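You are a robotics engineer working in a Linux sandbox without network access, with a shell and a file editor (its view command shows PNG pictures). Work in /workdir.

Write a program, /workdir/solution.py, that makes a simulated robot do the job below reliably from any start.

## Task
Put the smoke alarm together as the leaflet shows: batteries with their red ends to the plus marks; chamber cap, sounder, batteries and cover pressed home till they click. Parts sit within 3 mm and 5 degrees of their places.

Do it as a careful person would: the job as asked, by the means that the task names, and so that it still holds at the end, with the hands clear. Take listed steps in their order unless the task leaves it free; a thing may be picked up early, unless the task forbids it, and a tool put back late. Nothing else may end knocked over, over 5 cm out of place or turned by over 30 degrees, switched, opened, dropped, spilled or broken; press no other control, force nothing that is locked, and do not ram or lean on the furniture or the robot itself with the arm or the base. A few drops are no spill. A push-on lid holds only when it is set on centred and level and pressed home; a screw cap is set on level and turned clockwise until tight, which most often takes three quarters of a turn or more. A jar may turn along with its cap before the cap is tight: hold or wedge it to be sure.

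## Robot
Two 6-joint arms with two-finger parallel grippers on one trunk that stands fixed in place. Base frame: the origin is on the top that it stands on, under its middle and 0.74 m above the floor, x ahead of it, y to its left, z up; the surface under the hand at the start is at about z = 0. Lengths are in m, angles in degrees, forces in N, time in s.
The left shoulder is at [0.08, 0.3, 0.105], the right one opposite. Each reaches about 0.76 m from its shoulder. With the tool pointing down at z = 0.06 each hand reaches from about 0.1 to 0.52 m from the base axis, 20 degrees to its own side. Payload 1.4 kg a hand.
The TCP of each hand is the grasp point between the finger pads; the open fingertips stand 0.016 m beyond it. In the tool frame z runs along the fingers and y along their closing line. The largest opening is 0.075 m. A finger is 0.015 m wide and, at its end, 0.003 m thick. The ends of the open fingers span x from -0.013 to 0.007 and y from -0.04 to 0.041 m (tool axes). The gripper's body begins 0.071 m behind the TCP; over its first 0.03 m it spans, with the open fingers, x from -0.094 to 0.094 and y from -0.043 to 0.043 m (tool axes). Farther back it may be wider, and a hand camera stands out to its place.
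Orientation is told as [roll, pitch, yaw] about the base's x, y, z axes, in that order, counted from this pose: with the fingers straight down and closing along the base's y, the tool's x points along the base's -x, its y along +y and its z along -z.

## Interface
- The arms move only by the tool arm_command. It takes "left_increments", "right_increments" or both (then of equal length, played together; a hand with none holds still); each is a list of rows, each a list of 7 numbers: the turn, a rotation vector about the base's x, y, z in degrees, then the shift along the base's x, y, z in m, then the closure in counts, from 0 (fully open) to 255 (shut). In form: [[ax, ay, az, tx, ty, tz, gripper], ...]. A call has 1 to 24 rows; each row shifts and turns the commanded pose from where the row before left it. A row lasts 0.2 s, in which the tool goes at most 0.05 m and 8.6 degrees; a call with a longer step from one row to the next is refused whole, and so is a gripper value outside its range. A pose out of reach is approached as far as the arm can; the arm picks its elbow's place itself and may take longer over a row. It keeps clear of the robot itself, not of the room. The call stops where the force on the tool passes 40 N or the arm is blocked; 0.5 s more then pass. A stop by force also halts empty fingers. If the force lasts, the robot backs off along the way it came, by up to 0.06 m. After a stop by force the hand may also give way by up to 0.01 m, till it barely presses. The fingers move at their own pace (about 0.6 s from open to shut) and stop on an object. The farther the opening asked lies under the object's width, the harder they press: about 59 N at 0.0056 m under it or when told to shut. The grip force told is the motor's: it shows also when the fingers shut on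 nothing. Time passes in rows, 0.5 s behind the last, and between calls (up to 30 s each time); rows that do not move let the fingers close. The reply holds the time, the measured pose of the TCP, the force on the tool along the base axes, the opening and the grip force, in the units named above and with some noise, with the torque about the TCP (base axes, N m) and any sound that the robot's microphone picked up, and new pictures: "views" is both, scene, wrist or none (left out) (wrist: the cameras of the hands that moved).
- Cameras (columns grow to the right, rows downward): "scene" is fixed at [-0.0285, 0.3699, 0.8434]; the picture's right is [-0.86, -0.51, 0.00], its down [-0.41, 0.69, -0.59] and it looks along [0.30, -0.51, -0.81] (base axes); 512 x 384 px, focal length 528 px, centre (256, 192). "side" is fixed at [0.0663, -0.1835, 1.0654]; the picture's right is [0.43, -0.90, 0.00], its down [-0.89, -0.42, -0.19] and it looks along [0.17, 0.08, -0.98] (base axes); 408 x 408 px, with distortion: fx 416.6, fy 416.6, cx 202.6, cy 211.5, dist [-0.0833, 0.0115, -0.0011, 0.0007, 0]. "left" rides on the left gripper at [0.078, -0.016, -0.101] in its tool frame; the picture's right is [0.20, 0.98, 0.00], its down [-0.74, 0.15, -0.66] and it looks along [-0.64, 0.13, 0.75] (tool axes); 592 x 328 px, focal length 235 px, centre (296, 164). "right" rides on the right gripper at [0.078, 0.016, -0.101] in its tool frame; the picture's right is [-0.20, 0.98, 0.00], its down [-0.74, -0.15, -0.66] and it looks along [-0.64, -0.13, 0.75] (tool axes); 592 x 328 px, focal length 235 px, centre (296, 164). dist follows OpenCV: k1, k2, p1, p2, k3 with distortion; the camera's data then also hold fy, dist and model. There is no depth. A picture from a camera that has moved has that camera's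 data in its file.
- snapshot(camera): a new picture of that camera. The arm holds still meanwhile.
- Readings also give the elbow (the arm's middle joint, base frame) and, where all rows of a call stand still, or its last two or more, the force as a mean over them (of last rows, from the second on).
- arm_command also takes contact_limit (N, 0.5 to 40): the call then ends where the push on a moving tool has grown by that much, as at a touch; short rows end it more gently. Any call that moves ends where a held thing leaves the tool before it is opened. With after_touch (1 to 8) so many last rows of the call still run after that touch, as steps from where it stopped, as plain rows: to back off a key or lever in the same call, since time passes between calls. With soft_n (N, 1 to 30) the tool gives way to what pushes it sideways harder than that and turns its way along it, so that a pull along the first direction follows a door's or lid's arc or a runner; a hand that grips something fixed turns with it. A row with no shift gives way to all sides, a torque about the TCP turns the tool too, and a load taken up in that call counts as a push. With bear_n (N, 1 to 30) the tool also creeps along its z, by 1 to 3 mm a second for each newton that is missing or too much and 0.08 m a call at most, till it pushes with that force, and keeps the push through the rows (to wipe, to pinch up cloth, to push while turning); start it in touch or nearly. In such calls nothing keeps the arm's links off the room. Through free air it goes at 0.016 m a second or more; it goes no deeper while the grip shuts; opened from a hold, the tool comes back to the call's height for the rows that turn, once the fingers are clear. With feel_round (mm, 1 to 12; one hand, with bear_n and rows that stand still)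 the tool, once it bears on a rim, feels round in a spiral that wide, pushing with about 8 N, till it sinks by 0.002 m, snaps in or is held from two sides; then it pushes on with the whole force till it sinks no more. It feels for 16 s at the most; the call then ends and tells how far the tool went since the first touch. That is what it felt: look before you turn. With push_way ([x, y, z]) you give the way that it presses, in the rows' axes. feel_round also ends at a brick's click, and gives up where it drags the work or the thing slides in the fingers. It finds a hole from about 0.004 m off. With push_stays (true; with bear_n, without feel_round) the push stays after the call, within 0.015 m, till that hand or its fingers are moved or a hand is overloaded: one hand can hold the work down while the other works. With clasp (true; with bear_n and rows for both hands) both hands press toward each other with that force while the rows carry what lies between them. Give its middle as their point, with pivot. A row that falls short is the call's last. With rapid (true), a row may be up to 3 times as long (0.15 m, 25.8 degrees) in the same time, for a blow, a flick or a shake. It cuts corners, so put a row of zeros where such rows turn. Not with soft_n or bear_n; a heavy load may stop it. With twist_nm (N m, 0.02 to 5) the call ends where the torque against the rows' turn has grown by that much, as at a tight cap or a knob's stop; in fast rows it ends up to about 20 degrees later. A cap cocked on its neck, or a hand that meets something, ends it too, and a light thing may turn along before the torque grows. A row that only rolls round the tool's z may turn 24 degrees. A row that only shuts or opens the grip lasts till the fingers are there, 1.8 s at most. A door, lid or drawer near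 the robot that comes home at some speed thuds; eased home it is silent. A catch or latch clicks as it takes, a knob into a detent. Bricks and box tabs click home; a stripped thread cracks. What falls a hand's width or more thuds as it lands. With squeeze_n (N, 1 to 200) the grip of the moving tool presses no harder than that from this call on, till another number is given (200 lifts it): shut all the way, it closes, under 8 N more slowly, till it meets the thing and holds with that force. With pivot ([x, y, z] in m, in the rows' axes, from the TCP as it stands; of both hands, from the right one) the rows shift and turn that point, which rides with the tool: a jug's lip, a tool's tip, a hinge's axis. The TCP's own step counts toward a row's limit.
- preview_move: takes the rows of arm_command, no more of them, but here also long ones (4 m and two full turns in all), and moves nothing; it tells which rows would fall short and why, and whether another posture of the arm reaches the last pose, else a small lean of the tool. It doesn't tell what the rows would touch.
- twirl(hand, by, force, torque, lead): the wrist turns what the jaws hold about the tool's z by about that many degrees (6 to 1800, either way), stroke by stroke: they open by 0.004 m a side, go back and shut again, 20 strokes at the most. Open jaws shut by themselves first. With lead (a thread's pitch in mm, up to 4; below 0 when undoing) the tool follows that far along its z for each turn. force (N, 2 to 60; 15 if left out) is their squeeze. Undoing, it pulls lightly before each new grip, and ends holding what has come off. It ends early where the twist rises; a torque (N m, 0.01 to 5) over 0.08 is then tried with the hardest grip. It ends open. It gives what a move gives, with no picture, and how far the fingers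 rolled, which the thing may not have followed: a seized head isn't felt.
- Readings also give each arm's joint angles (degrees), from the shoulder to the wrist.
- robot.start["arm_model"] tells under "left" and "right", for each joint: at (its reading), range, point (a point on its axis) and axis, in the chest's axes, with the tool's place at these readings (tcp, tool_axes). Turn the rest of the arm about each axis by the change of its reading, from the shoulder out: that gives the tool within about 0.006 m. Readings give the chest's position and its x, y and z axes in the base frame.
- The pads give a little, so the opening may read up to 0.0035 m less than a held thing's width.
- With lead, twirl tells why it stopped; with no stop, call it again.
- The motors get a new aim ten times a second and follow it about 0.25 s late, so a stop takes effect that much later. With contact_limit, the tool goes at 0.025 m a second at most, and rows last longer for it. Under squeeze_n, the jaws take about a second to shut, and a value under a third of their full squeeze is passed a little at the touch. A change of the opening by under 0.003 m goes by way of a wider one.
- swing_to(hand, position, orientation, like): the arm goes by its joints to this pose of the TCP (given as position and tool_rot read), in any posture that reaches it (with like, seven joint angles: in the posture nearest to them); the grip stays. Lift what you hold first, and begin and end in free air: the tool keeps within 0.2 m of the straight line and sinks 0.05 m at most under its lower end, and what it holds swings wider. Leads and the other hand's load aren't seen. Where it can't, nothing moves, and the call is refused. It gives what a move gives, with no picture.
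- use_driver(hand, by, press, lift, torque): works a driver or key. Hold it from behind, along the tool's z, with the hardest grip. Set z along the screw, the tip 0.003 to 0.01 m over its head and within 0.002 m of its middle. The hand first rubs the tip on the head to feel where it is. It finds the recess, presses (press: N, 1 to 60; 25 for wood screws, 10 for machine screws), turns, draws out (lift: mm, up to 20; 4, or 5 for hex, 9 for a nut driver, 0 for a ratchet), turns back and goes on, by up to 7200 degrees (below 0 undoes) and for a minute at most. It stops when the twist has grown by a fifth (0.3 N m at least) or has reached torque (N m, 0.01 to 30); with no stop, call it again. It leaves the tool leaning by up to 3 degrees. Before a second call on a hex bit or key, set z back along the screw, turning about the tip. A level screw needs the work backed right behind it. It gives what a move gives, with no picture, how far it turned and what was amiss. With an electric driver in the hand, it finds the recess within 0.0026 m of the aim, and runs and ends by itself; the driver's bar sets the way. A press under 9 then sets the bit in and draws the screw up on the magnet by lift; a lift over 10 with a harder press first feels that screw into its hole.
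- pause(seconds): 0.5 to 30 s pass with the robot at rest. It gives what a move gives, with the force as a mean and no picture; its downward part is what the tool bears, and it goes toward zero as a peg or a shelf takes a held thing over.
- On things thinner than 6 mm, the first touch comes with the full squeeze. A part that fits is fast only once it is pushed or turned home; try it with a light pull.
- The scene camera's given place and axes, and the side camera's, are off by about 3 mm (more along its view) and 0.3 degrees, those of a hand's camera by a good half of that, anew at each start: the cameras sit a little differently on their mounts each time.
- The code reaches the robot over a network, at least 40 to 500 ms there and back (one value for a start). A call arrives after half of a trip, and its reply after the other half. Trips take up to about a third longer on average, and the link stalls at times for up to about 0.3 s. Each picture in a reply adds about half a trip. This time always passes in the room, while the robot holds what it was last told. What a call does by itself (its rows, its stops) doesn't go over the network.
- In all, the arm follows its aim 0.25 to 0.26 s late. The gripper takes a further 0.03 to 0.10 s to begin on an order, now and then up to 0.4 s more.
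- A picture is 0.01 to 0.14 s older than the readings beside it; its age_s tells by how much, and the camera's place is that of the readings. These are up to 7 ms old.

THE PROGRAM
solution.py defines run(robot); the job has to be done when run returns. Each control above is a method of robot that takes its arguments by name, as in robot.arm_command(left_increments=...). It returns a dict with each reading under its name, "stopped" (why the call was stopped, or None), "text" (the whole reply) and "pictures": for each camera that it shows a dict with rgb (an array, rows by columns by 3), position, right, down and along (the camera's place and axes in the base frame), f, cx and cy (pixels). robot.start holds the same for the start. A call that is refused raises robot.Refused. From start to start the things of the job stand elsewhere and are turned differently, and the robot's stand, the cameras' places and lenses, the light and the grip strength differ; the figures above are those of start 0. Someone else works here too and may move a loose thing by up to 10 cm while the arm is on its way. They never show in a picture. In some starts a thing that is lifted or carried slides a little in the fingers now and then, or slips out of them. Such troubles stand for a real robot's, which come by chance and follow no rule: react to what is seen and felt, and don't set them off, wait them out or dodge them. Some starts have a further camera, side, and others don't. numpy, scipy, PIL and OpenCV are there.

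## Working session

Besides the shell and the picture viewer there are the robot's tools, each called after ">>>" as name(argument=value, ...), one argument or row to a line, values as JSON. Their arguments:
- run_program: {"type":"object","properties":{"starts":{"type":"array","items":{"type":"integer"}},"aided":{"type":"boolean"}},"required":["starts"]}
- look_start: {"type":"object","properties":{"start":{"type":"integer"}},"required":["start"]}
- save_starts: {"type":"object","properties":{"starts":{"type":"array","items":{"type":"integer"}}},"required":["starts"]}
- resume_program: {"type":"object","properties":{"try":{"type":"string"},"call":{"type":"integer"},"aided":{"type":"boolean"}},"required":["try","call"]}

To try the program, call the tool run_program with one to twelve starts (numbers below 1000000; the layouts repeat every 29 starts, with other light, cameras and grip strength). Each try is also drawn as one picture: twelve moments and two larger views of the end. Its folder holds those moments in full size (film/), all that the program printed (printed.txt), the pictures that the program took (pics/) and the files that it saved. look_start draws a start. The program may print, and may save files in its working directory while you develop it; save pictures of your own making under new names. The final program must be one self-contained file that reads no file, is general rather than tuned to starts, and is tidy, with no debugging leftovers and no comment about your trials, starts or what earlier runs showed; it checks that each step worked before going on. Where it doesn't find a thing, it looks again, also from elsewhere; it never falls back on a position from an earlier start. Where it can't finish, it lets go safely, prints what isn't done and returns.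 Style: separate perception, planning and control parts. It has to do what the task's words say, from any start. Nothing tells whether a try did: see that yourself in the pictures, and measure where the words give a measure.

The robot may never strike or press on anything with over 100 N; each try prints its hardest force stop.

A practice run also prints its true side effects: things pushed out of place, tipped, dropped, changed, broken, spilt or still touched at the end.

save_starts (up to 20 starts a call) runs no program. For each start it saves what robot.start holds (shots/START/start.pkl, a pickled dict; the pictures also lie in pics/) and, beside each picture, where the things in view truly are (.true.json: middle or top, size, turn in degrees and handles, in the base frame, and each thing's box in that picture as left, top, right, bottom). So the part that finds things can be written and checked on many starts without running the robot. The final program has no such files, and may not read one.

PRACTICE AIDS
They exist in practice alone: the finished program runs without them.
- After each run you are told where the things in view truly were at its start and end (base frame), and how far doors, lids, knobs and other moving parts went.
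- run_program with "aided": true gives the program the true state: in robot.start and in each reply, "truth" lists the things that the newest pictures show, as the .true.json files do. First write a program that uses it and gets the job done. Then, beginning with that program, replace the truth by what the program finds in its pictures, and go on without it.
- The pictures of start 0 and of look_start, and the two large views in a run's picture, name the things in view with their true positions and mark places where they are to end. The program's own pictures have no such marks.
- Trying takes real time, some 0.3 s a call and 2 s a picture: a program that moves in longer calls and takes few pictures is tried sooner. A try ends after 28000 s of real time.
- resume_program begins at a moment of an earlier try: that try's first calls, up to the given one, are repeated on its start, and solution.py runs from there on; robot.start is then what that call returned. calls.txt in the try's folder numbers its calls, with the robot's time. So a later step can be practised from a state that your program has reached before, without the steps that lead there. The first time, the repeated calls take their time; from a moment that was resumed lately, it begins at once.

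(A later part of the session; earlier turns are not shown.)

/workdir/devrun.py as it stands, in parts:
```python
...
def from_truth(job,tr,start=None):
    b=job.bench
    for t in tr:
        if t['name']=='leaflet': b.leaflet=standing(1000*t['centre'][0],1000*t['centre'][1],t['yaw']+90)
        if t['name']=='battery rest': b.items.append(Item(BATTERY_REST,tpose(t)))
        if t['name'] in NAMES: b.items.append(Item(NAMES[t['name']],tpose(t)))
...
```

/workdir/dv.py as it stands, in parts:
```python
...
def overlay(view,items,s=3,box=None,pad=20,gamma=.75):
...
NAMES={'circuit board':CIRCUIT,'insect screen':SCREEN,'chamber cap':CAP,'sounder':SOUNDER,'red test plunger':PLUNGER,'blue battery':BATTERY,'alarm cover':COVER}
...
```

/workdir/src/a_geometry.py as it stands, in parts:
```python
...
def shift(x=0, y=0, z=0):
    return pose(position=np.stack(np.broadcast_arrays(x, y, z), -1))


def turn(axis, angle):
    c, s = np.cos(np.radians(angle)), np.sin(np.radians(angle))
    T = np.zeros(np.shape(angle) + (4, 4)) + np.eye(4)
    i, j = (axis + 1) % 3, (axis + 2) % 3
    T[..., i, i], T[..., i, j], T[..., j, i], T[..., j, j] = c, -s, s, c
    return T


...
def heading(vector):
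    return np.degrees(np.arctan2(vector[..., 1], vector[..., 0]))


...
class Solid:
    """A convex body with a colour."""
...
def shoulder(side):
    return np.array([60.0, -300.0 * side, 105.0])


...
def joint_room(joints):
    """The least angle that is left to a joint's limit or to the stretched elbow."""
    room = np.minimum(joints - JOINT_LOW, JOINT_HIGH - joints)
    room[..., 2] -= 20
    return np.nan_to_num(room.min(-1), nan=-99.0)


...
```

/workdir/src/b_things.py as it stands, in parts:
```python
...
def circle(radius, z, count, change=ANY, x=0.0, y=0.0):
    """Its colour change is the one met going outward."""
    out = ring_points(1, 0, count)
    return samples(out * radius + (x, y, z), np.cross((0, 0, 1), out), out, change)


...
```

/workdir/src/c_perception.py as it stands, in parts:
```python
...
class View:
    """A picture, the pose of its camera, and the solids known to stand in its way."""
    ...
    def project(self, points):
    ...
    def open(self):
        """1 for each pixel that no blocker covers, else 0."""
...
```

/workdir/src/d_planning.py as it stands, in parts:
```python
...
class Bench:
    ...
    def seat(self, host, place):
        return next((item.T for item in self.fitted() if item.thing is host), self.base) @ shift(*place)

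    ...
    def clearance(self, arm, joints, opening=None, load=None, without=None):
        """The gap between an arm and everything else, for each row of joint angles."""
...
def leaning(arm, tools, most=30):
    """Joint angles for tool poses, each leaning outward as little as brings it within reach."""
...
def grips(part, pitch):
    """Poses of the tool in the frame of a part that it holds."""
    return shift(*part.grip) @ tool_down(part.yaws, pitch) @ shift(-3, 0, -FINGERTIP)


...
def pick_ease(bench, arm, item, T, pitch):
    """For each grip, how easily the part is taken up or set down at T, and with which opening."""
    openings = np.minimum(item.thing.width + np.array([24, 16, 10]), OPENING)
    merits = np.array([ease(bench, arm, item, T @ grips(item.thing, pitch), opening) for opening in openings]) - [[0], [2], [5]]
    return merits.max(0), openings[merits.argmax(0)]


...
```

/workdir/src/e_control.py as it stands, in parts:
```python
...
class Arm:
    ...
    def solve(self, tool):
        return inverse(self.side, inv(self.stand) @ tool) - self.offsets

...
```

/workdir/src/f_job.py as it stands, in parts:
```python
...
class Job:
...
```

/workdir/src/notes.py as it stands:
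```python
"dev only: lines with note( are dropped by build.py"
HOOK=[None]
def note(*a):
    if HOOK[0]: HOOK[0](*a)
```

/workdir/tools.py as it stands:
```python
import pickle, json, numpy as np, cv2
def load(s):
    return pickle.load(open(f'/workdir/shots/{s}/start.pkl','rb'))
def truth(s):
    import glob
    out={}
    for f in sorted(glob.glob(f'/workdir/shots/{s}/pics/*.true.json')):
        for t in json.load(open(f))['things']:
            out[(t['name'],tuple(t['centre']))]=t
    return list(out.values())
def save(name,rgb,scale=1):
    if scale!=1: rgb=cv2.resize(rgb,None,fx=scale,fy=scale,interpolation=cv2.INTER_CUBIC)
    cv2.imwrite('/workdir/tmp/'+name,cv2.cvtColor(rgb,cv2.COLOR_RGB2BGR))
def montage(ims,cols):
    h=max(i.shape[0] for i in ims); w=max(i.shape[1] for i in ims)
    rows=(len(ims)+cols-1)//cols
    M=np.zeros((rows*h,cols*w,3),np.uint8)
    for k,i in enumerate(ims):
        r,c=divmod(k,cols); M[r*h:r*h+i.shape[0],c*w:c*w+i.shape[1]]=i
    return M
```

View /workdir/start0/pics/000_scene.png

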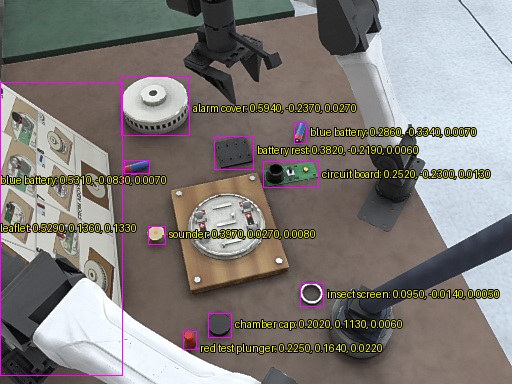

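```bash
cd /workdir; cat > lv.py <<'E'
from dv import *
def views(run):
    L=pickle.load(open(f'/workdir/runs/{run}/log.pkl','rb'))
    for l in L: l['v']=View(l['pic'],l['C'],[Solid(c,None,p) for c,p in l['blockers']])
    return L
TH={t.name:t for t in NAMES.values()}
def crop(l,box=(200,60,420,260),s=3,ov=True):
    it=[]
    if ov and l['tag'] in('look','hold'): it=[(TH[l['name']],l['T'])]
    return overlay(l['v'],it,s,box)
E
python3 -c "
from lv import *
L=views('014_start10')
save('a.png',montage([crop(L[i],(200,80,420,250),3,i in(16,17,21)) for i in (16,17,21,23,25,27)],2))"
```

```text
(no output)
```

View /workdir/tmp/a.png

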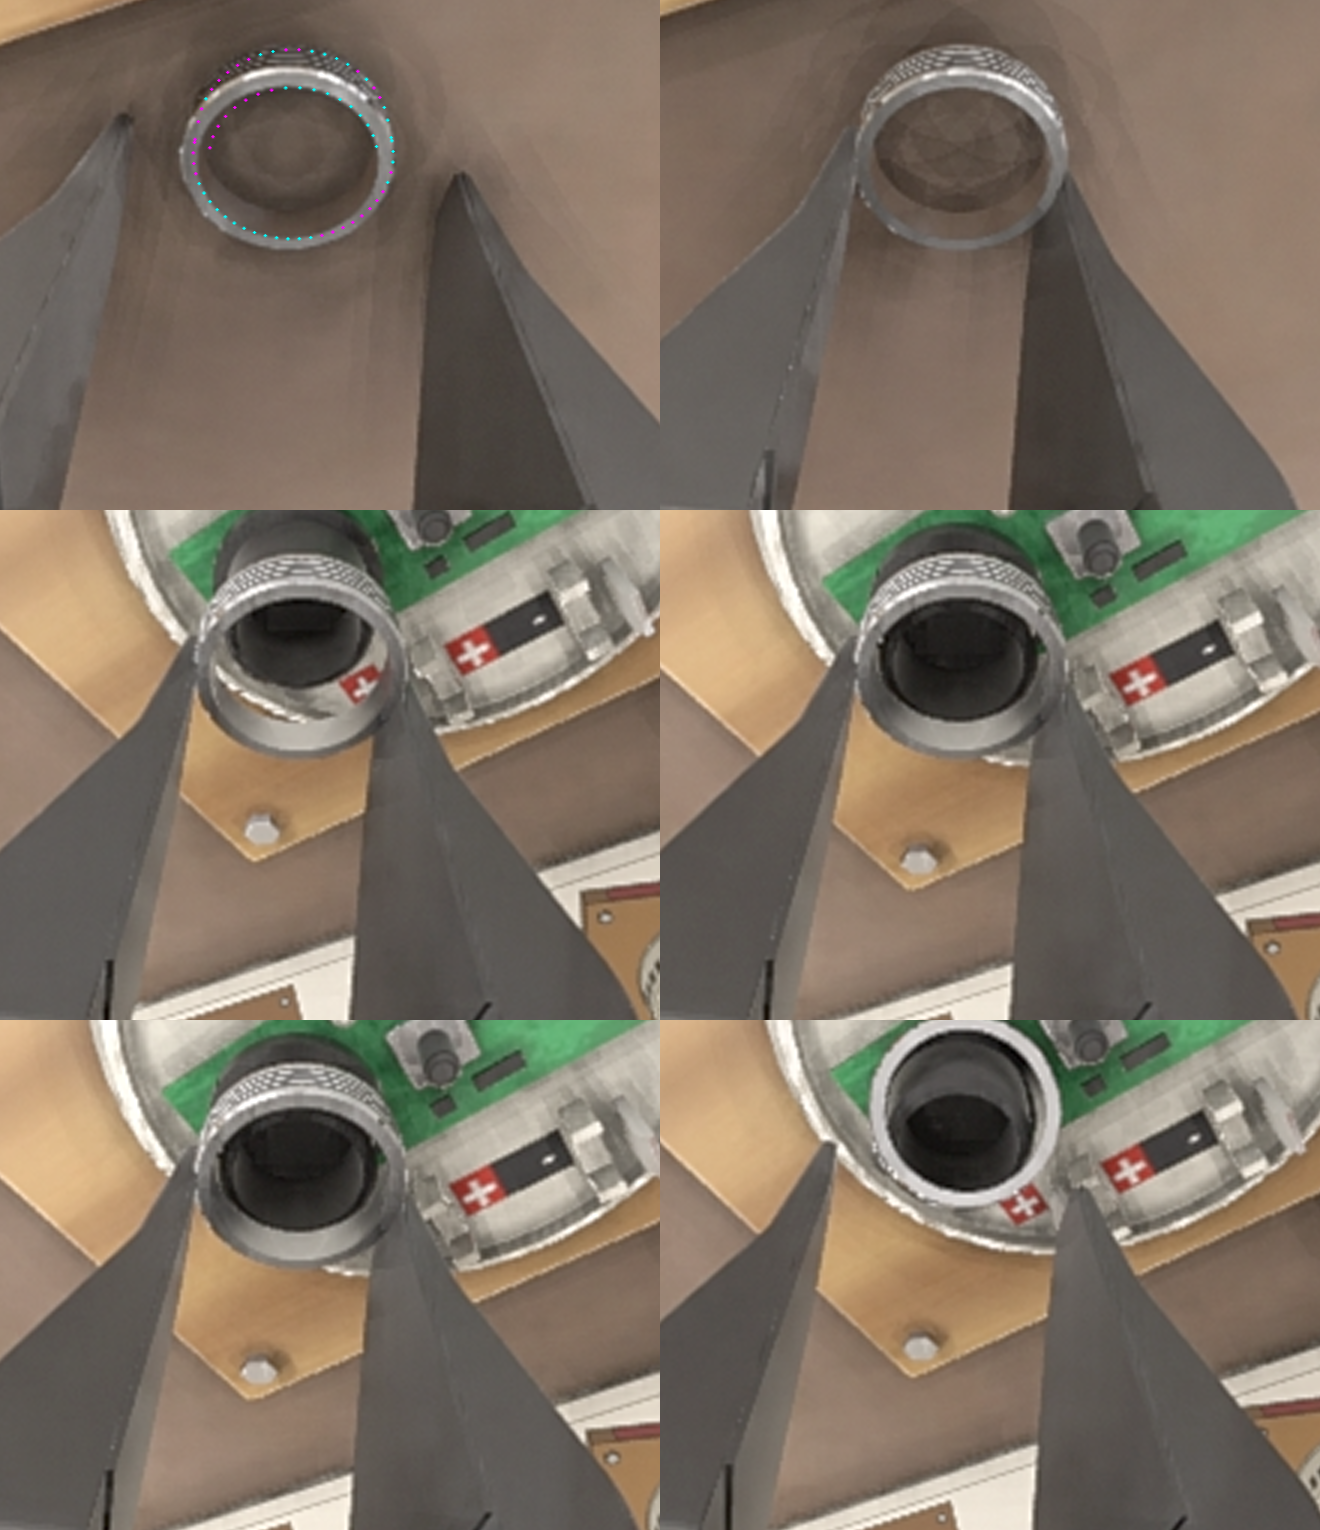

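```bash
cd /workdir; cat t.py; echo ----; cat t2.py; python3 -c "
from dv import *
for t in truth(10): print(t['name'],t['centre'],t['size'],t['yaw'],{k:v for k,v in t.items() if k not in('name','centre','size','yaw','box')})
"; head -30 runs/014_start10/calls.txt | cut -c1-200
```

```text
from devrun import *
B=pickle.load(open('tmp/boards.pkl','rb'))
class Rb: pass
for s in range(29):
    r=Rb();r.start=load(s);job=Job(r);b=job.bench;b.base=B[s][0];from_truth(job,truth(s))
    if b.leaflet is None: b.leaflet=B[s][1]
    for a in b.arms: a.joints=a.solve(shift(*shoulder(a.side)[:2])@turn(Z,-15*a.side)@shift(150,0,130)@DOWN)
    a=min(b.arms,key=lambda a:norm(shoulder(a.side)-b.base[:3,3]));o=[];t0=time.time()
    for part,host,place in STEPS:
        its=[i for i in b.items if i.thing is part and not i.fitted]
        if not its: o.append('?');continue
        it=its[0];seat=b.seat(host,place);p=plan_transfer(b,a,it,it.T,seat)
        pit=lambda p:round(angle_between(p.grip[:3,2],np.array([0,0,-1.])))
        if p: o.append('%d/%.0f'%(pit(p),p.merit))
        else:
            try: p=plan_relay(b,a,it,seat);o.append('R%s%d'%('m' if p.arm is a else 'h',pit(p)))
            except Setback as e: o.append('FAIL')
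        it.T=seat;it.fitted=True
    print(s,a.name,*o,'%.1fs'%(time.time()-t0))
----
from dv import *
out=[]
for s in range(40):
    st=load(s);B=tboard(truth(s))
    for cam in('scene','side'):
        v=View(st['pictures'][cam]);M=Matcher(v,BASE,B)
        S,sc=search(M,B,(4,4,0,0,0,1),4,100)
        if sc<.6: continue
        T,sh=fit([v],BASE,S,(30,30,30,.3,.3,2),(3,2,2,1.5))
        if sh>.8:
            d=norm(apply(T,(0,0,20))-v.eye)/norm(apply(B,(0,0,20))-v.eye)
            T2,_=fit([v],BASE,S,(5,5,.01,.01,.01,2),(3,2,2,1.5))
            out.append([d*100-100,norm(B[:3,3]-v.eye),*gap(B,T2)[[0,1,5]]])
out=np.array(out);print(len(out),out.mean(0),np.median(out,0),out.std(0))
circuit board [0.218, 0.448, 0.013] [0.106, 0.042, 0.026] 26.0 {'tilt': 0, 'foot_top_z': [0.0, 0.026]}
insect screen [0.279, 0.357, 0.005] [0.038, 0.038, 0.01] 91.0 {'tilt': 0, 'foot_top_z': [0.0, 0.01]}
red test plunger [0.44, 0.423, 0.022] [0.016, 0.016, 0.043] 62.0 {'tilt': 0, 'foot_top_z': [0.0, 0.043]}
chamber cap [0.416, 0.351, 0.006] [0.038, 0.038, 0.012] -22.0 {'tilt': 0, 'foot_top_z': [0.0, 0.012]}
sounder [0.435, 0.262, 0.008] [0.03, 0.03, 0.016] 80.0 {'tilt': 0, 'foot_top_z': [0.0, 0.016]}
blue battery [0.176, 0.334, 0.007] [0.05, 0.014, 0.015] 135.0 {'tilt': 0, 'foot_top_z': [0.0, 0.015]}
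blue battery [0.136, 0.03, 0.007] [0.05, 0.014, 0.015] -4.0 {'tilt': 0, 'foot_top_z': [0.0, 0.015]}
alarm cover [0.318, -0.146, 0.027] [0.142, 0.142, 0.054] 178.0 {'tilt': 0, 'foot_top_z': [0.0, 0.055]}
leaflet [0.577, 0.119, 0.133] [0.42, 0.193, 0.265] -93.0 {'tilt': 0, 'foot_top_z': [0.0, 0.265]}
battery rest [0.265, 0.025, 0.006] [0.07, 0.068, 0.011] -90.0 {'tilt': 0, 'foot_top_z': [0.0, 0.011]}
1 2.2 s arm_command
2 4.4 s arm_command
3 4.5 s snapshot
4 4.7 s snapshot
5 9.0 s arm_command
6 9.8 s arm_command
7 15.3 s arm_command
8 16.1 s arm_command
9 24.1 s arm_command
10 25.9 s arm_command
11 26.7 s arm_command
12 33.5 s arm_command
13 35.7 s arm_command
14 36.5 s arm_command
15 38.9 s arm_command
16 41.8 s arm_command
17 42.6 s arm_command
18 44.9 s arm_command
19 45.7 s arm_command
20 47.8 s arm_command
21 48.6 s arm_command
22 50.1 s arm_command
23 51.5 s arm_command
24 52.4 s arm_command
25 57.4 s arm_command
26 58.2 s arm_command
27 59.7 s arm_command
28 60.5 s arm_command
29 61.8 s arm_command
30 62.8 s arm_commandTraceback (most recent call last):
  File "<string>", line 3, in <module>
    for t in truth(10): print(t['name'],t['centre'],t['size'],t['yaw'],{k:v for k,v in t.items() if k not in('name','centre','size','yaw','box')})
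                                                    ~^^^^^^^^
KeyError: 'size'
```

```bash
cd /workdir; cat > t3.py <<'E'
from devrun import *
B=pickle.load(open('tmp/boards.pkl','rb'))
class Rb: pass
def setup(s):
    r=Rb();r.start=load(s);job=Job(r);b=job.bench;b.base=B[s][0];from_truth(job,truth(s))
    if b.leaflet is None: b.leaflet=B[s][1]
    for a in b.arms: a.joints=a.solve(shift(*shoulder(a.side)[:2])@turn(Z,-15*a.side)@shift(150,0,130)@DOWN)
    return job,b,min(b.arms,key=lambda a:norm(shoulder(a.side)-b.base[:3,3]))
if __name__=='__main__':
  for s in range(29):
    job,b,a=setup(s)
    for part,host,place in STEPS:
        its=[i for i in b.items if i.thing is part and not i.fitted]
        if not its: print(s,'no',part.name);continue
        it=its[0];seat=b.seat(host,place)
        best={c.name:max(pick_ease(b,c,it,it.T,p)[0].max() for p in PITCHES) for c in b.arms}
        if max(best.values())==-np.inf:
            print(s,a.name,part.name,it.T[:3,3],'yaw',round(heading(it.T[:3,0])),'base',b.base[:2,3],'inbase',(inv(b.base)@it.T)[:2,3],[round(norm(it.T[:2,3]-shoulder(c.side)[:2])) for c in b.arms])
            for c in b.arms:
              for p in (-20,-10,0,10,20,30):
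                tools=it.T@grips(part,p);J=np.array([c.solve(tools),leaning(c,shift(z=15)@tools,6),leaning(c,shift(z=CRUISE)@tools)]);room=joint_room(J)
                ok=room.min(0)>0
                if ok.any():
                    g=b.clearance(c,J[:,ok],part.width+10,np.zeros((0,4)),it);k=g.min(0).argmax()
                    print('     ',c.name,p,'room',room[:,ok][:,k],'gap',g[:,k])
        it.T=seat;it.fitted=True
E
python3 t3.py
```

```text
1 right sounder [ 81. -18.   0.] yaw -151 base [321.95 -96.76] inbase [-241.11   78.24] [319, 283]
      left -20 room [30.37 27.25 18.14] gap [12.27 16.61 16.61]
      left -10 room [31.96 31.96 24.14] gap [ 6.34 10.26 10.65]
      left 0 room [10.88 10.88 10.88] gap [-3.94 -1.04  4.01]
      left 10 room [4.89 4.89 4.89] gap [-10.88  -8.37   2.52]
      left 20 room [3.91 3.91 3.91] gap [-0.64 -1.01  8.2 ]
      left 30 room [12.37 12.37 12.37] gap [ 4.64  7.04 12.32]
      right -20 room [30.91 32.76 25.86] gap [13.2  19.62 19.62]
      right -10 room [0.03 0.03 0.03] gap [8.09 7.8  7.33]
      right 0 room [10.37 10.37 10.37] gap [-10.39  -6.46   4.78]
      right 10 room [34.63 36.87 29.89] gap [-13.2  -13.2   -1.52]
      right 20 room [32.77 35.04 25.13] gap [-0.64  1.53 11.53]
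      right 30 room [29.71 29.71 24.41] gap [ 9.12 11.1  15.51]
1 right battery [ 135. -186.    0.] yaw 141 base [321.95 -96.76] inbase [-186.75  -89.64] [492, 136]
      left 10 room [15.48 11.5   6.79] gap [-39.67 -50.11 -42.58]
      left 20 room [30.73 27.55 17.24] gap [-16.77 -21.76 -18.39]
      left 30 room [43.65 40.66 31.47] gap [ 9.73 11.43 16.44]
      right -20 room [25.27 21.55 11.15] gap [10.88 13.56 24.  ]
      right -10 room [19.32 21.56 15.93] gap [ 1.62  5.27 15.1 ]
      right 0 room [12.67 15.28 20.39] gap [-19.78  -6.5    2.7 ]
      right 10 room [ 6.11  9.06 18.16] gap [-37.16 -25.58  -7.06]
5 left battery [144. 204.   0.] yaw -175 base [322.02 209.96] inbase [-178.02   -5.97] [128, 511]
      left -20 room [21.06 22.88 12.09] gap [ 8.27  7.53 19.52]
      left -10 room [15.42 17.77 15.76] gap [-7.88  2.97 11.49]
      left 0 room [ 9.97 12.68 18.96] gap [-19.71  -6.5    5.95]
      left 10 room [ 4.85  7.87 17.12] gap [-24.3  -22.16   4.88]
      left 20 room [ 0.27  0.46 13.25] gap [-22.61 -25.67   1.76]
      right 20 room [35.82 32.61 21.99] gap [-29.85 -34.   -24.82]
      right 30 room [55.61 52.65 43.65] gap [3.04 1.28 4.18]
7 left battery [98. -5.  0.] yaw -50 base [319.88 207.3 ] inbase [-221.83 -212.35] [307, 297]
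      left -20 room [14. 14. 14.] gap [11.7  24.67 24.67]
      left -10 room [8.7 8.7 8.7] gap [12.12 17.06 24.09]
      left 0 room [3.07 3.07 3.07] gap [ 5.5  12.88 11.71]
      left 10 room [40.36 37.34 27.66] gap [-15.4   -9.94   5.69]
      left 20 room [34.46 36.67 33.  ] gap [-2.14  4.96 17.45]
      left 30 room [29.17 31.36 37.77] gap [ 5.42 12.52 20.59]
      right -20 room [16.38 13.48  4.8 ] gap [11.7  24.67 24.67]
      right -10 room [25.65 22.56 13.5 ] gap [ 4.15  9.6  24.09]
      right 0 room [34.52 31.26 21.84] gap [-2.05  1.88 13.12]
      right 10 room [37.95 39.59 29.82] gap [-7.91 -3.99  7.26]
      right 20 room [29.95 32.21 37.49] gap [-7.99 -1.99  0.76]
      right 30 room [22.37 24.64 32.06] gap [-17.09 -12.81   6.91]
7 left battery [135. 174.   0.] yaw -158 base [319.88 207.3 ] inbase [-184.87  -33.34] [147, 480]
      left -20 room [24.92 21.29 11.06] gap [11.7  16.04 23.7 ]
      left -10 room [21.4  23.59 16.25] gap [ 5.72  5.72 16.  ]
      left 0 room [14.49 17.04 21.17] gap [-17.48  -6.5    2.21]
      left 10 room [ 7.62 10.5  19.44] gap [-38.82 -30.52  -9.06]
      left 20 room [ 0.95  4.12 13.69] gap [-56.12 -56.34 -16.63]
      right 10 room [21.09 17.59  4.79] gap [-33.54 -41.9  -42.03]
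      right 20 room [38.7  35.64 26.14] gap [-6.34 -9.78 -4.49]
      right 30 room [54.56 51.57 42.6 ] gap [11.23 14.55 32.17]
12 right insect screen [  46. -175.    0.] yaw 0 base [ 219.48 -187.54] inbase [-173.55   11.62] [475, 126]
      left -20 room [7.36 7.36 7.36] gap [-11.68  -1.8   -2.88]
      left -10 room [8.31 8.31 8.31] gap [-11.89  -1.38   5.36]
      left 0 room [4.91 4.91 4.91] gap [-14.81 -20.69 -23.92]
      left 10 room [0.91 0.91 0.91] gap [-39.59 -33.16  17.9 ]
      left 20 room [43.71 40.69 31.42] gap [-37.69 -38.75 -38.29]
      left 30 room [56.34 53.34 44.38] gap [-4.67 -4.85 -1.  ]
      right -20 room [20.58 22.51 12.19] gap [-2.79 -0.44 31.94]
      right -10 room [14.98 17.33 15.78] gap [-3.2  -0.68 36.3 ]
      right 0 room [ 9.57 12.29 18.89] gap [-4.73 -1.   33.91]
      right 10 room [ 4.51  7.54 16.81] gap [-6.21 -1.38 20.34]
      right 20 room [ 0.01  0.25 13.01] gap [-7.59 -3.75  8.23]
      right 30 room [ 1.88  4.96 12.2 ] gap [-12.45  -5.73   4.97]
14 right battery [ 144. -269.    0.] yaw 69 base [ 329.56 -231.82] inbase [-185.38  -38.03] [575, 90]
      right -20 room [12.65 14.77 10.81] gap [-0.1   9.78 21.57]
      right -10 room [ 8.08 10.67 12.69] gap [-7.69  5.27 17.51]
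      right 0 room [ 3.93  6.92 14.03] gap [-7.79 -6.5  13.2 ]
      right 10 room [ 0.4   1.48 13.49] gap [-17.   -24.68   1.73]
17 right battery [ 133. -308.    0.] yaw -176 base [ 321.67 -190.11] inbase [-189.19 -117.05] [612, 73]
      right -20 room [3.84 6.27 8.66] gap [-14.28 -15.51  -3.72]
      right -10 room [1.37 4.28 8.56] gap [-29.1  -27.96  -6.81]
18 right battery [ 135. -229.    0.] yaw -55 base [319.57 -92.03] inbase [-184.69 -136.81] [534, 103]
      left -20 room [11.16 11.16  9.32] gap [-24.33 -26.56 -24.38]
      left -10 room [8.72 8.72 5.42] gap [-45.69 -50.51 -38.65]
      left 30 room [19.52 14.74 10.41] gap [-40.77 -42.12 -16.99]
      right -20 room [18.31 20.28 10.95] gap [-3.91 -5.2   8.91]
      right -10 room [12.61 15.03 14.18] gap [-11.52 -13.37  -2.9 ]
      right 0 room [ 7.06  9.89 16.95] gap [-27.15 -17.37 -13.35]
      right 10 room [ 1.83  5.02 14.62] gap [-37.16 -24.21 -21.37]
19 right battery [ 450. -194.    0.] yaw 63 base [ 321.96 -139.01] inbase [127.98 -55.13] [629, 404]
      right -10 room [9.34 6.2  6.9 ] gap [-66.95 -60.72 -22.63]
      right 0 room [22.37 19.33  9.93] gap [-33.16 -26.92  -9.05]
      right 10 room [34.16 31.11 21.95] gap [-6.07  0.17 18.04]
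      right 20 room [45.39 42.27 33.1 ] gap [-5.4   0.56 37.4 ]
      right 30 room [47.73 49.74 43.99] gap [-11.97 -11.97  21.65]
23 right circuit board [  64. -152.    0.] yaw 17 base [ 325.9  -237.75] inbase [-262.5    83.89] [452, 148]
      left -20 room [9.52 9.52 9.52] gap [-6.8   8.2   8.87]
      left -10 room [6.79 6.79 6.79] gap [-11.5  -16.55 -20.75]
      left 0 room [3.5 3.5 3.5] gap [-38.32 -28.05  27.19]
      left 10 room [14.64 10.85  6.05] gap [-46.55 -49.87 -32.52]
      left 20 room [36.62 33.48 23.62] gap [-35.12 -34.74 -25.4 ]
      left 30 room [57.53 54.49 45.41] gap [-2.26  1.89  5.75]
      right -20 room [22.81 19.51  8.88] gap [-2.03 -1.06  8.98]
      right -10 room [17.02 19.46 12.79] gap [-4.26 -5.4   9.37]
      right 0 room [ 7.7  10.67 13.73] gap [-6.    8.55 23.  ]
      right 10 room [ 5.54  8.7  15.94] gap [-6.38  0.57 21.16]
      right 20 room [ 4.15  7.38 11.92] gap [-9.18 -7.21 12.49]
      right 30 room [3.63 6.78 7.45] gap [-11.9   -9.84   9.81]
27 right battery [ 161. -226.    0.] yaw 141 base [ 313.68 -183.66] inbase [-152.67  -42.38] [536, 125]
      left 20 room [ 5.87 16.16 11.98] gap [-45.48 -36.57 -16.08]
      left 30 room [32.23 29.01 15.45] gap [-36.34 -35.13 -12.31]
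      right -20 room [22.91 21.97 11.33] gap [ 1.44  2.17 13.13]
      right -10 room [16.69 19.   15.5 ] gap [-9.73 -8.26  1.46]
      right 0 room [10.52 13.22 19.29] gap [-29.92 -18.13 -11.55]
      right 10 room [ 4.54  7.57 16.85] gap [-50.9  -38.65 -22.26]
```

```bash
cd /workdir; rm -f tmp/a.png; python3 -c "
from dv import *
ims=[]
for s,p in ((17,(133,-308,7)),(14,(144,-269,7)),(18,(135,-229,7)),(12,(46,-175,5)),(23,(64,-152,5)),(19,(450,-194,5))):
    st=load(s)
    for cam in ('scene','side'):
        if cam not in st['pictures']: ims.append(np.zeros((10,10,3),np.uint8));continue
        v=View(st['pictures'][cam]);u=v.project(np.array(p,float));im=np.pad(v.rgb.astype(np.uint8),((200,200),(200,200),(0,0)))
        x,y=np.clip(u,-100,600).astype(int)+200
        c=cv2.resize(im[y-75:y+75,x-85:x+85],None,fx=2,fy=2,interpolation=cv2.INTER_CUBIC);cv2.circle(c,(170,150),30,(255,255,0),1);cv2.putText(c,f'{s} {cam}',(3,15),0,.6,(255,255,0),2);ims.append(c)
save('a.png',montage(ims,4))"
```

```text
(no output)
```

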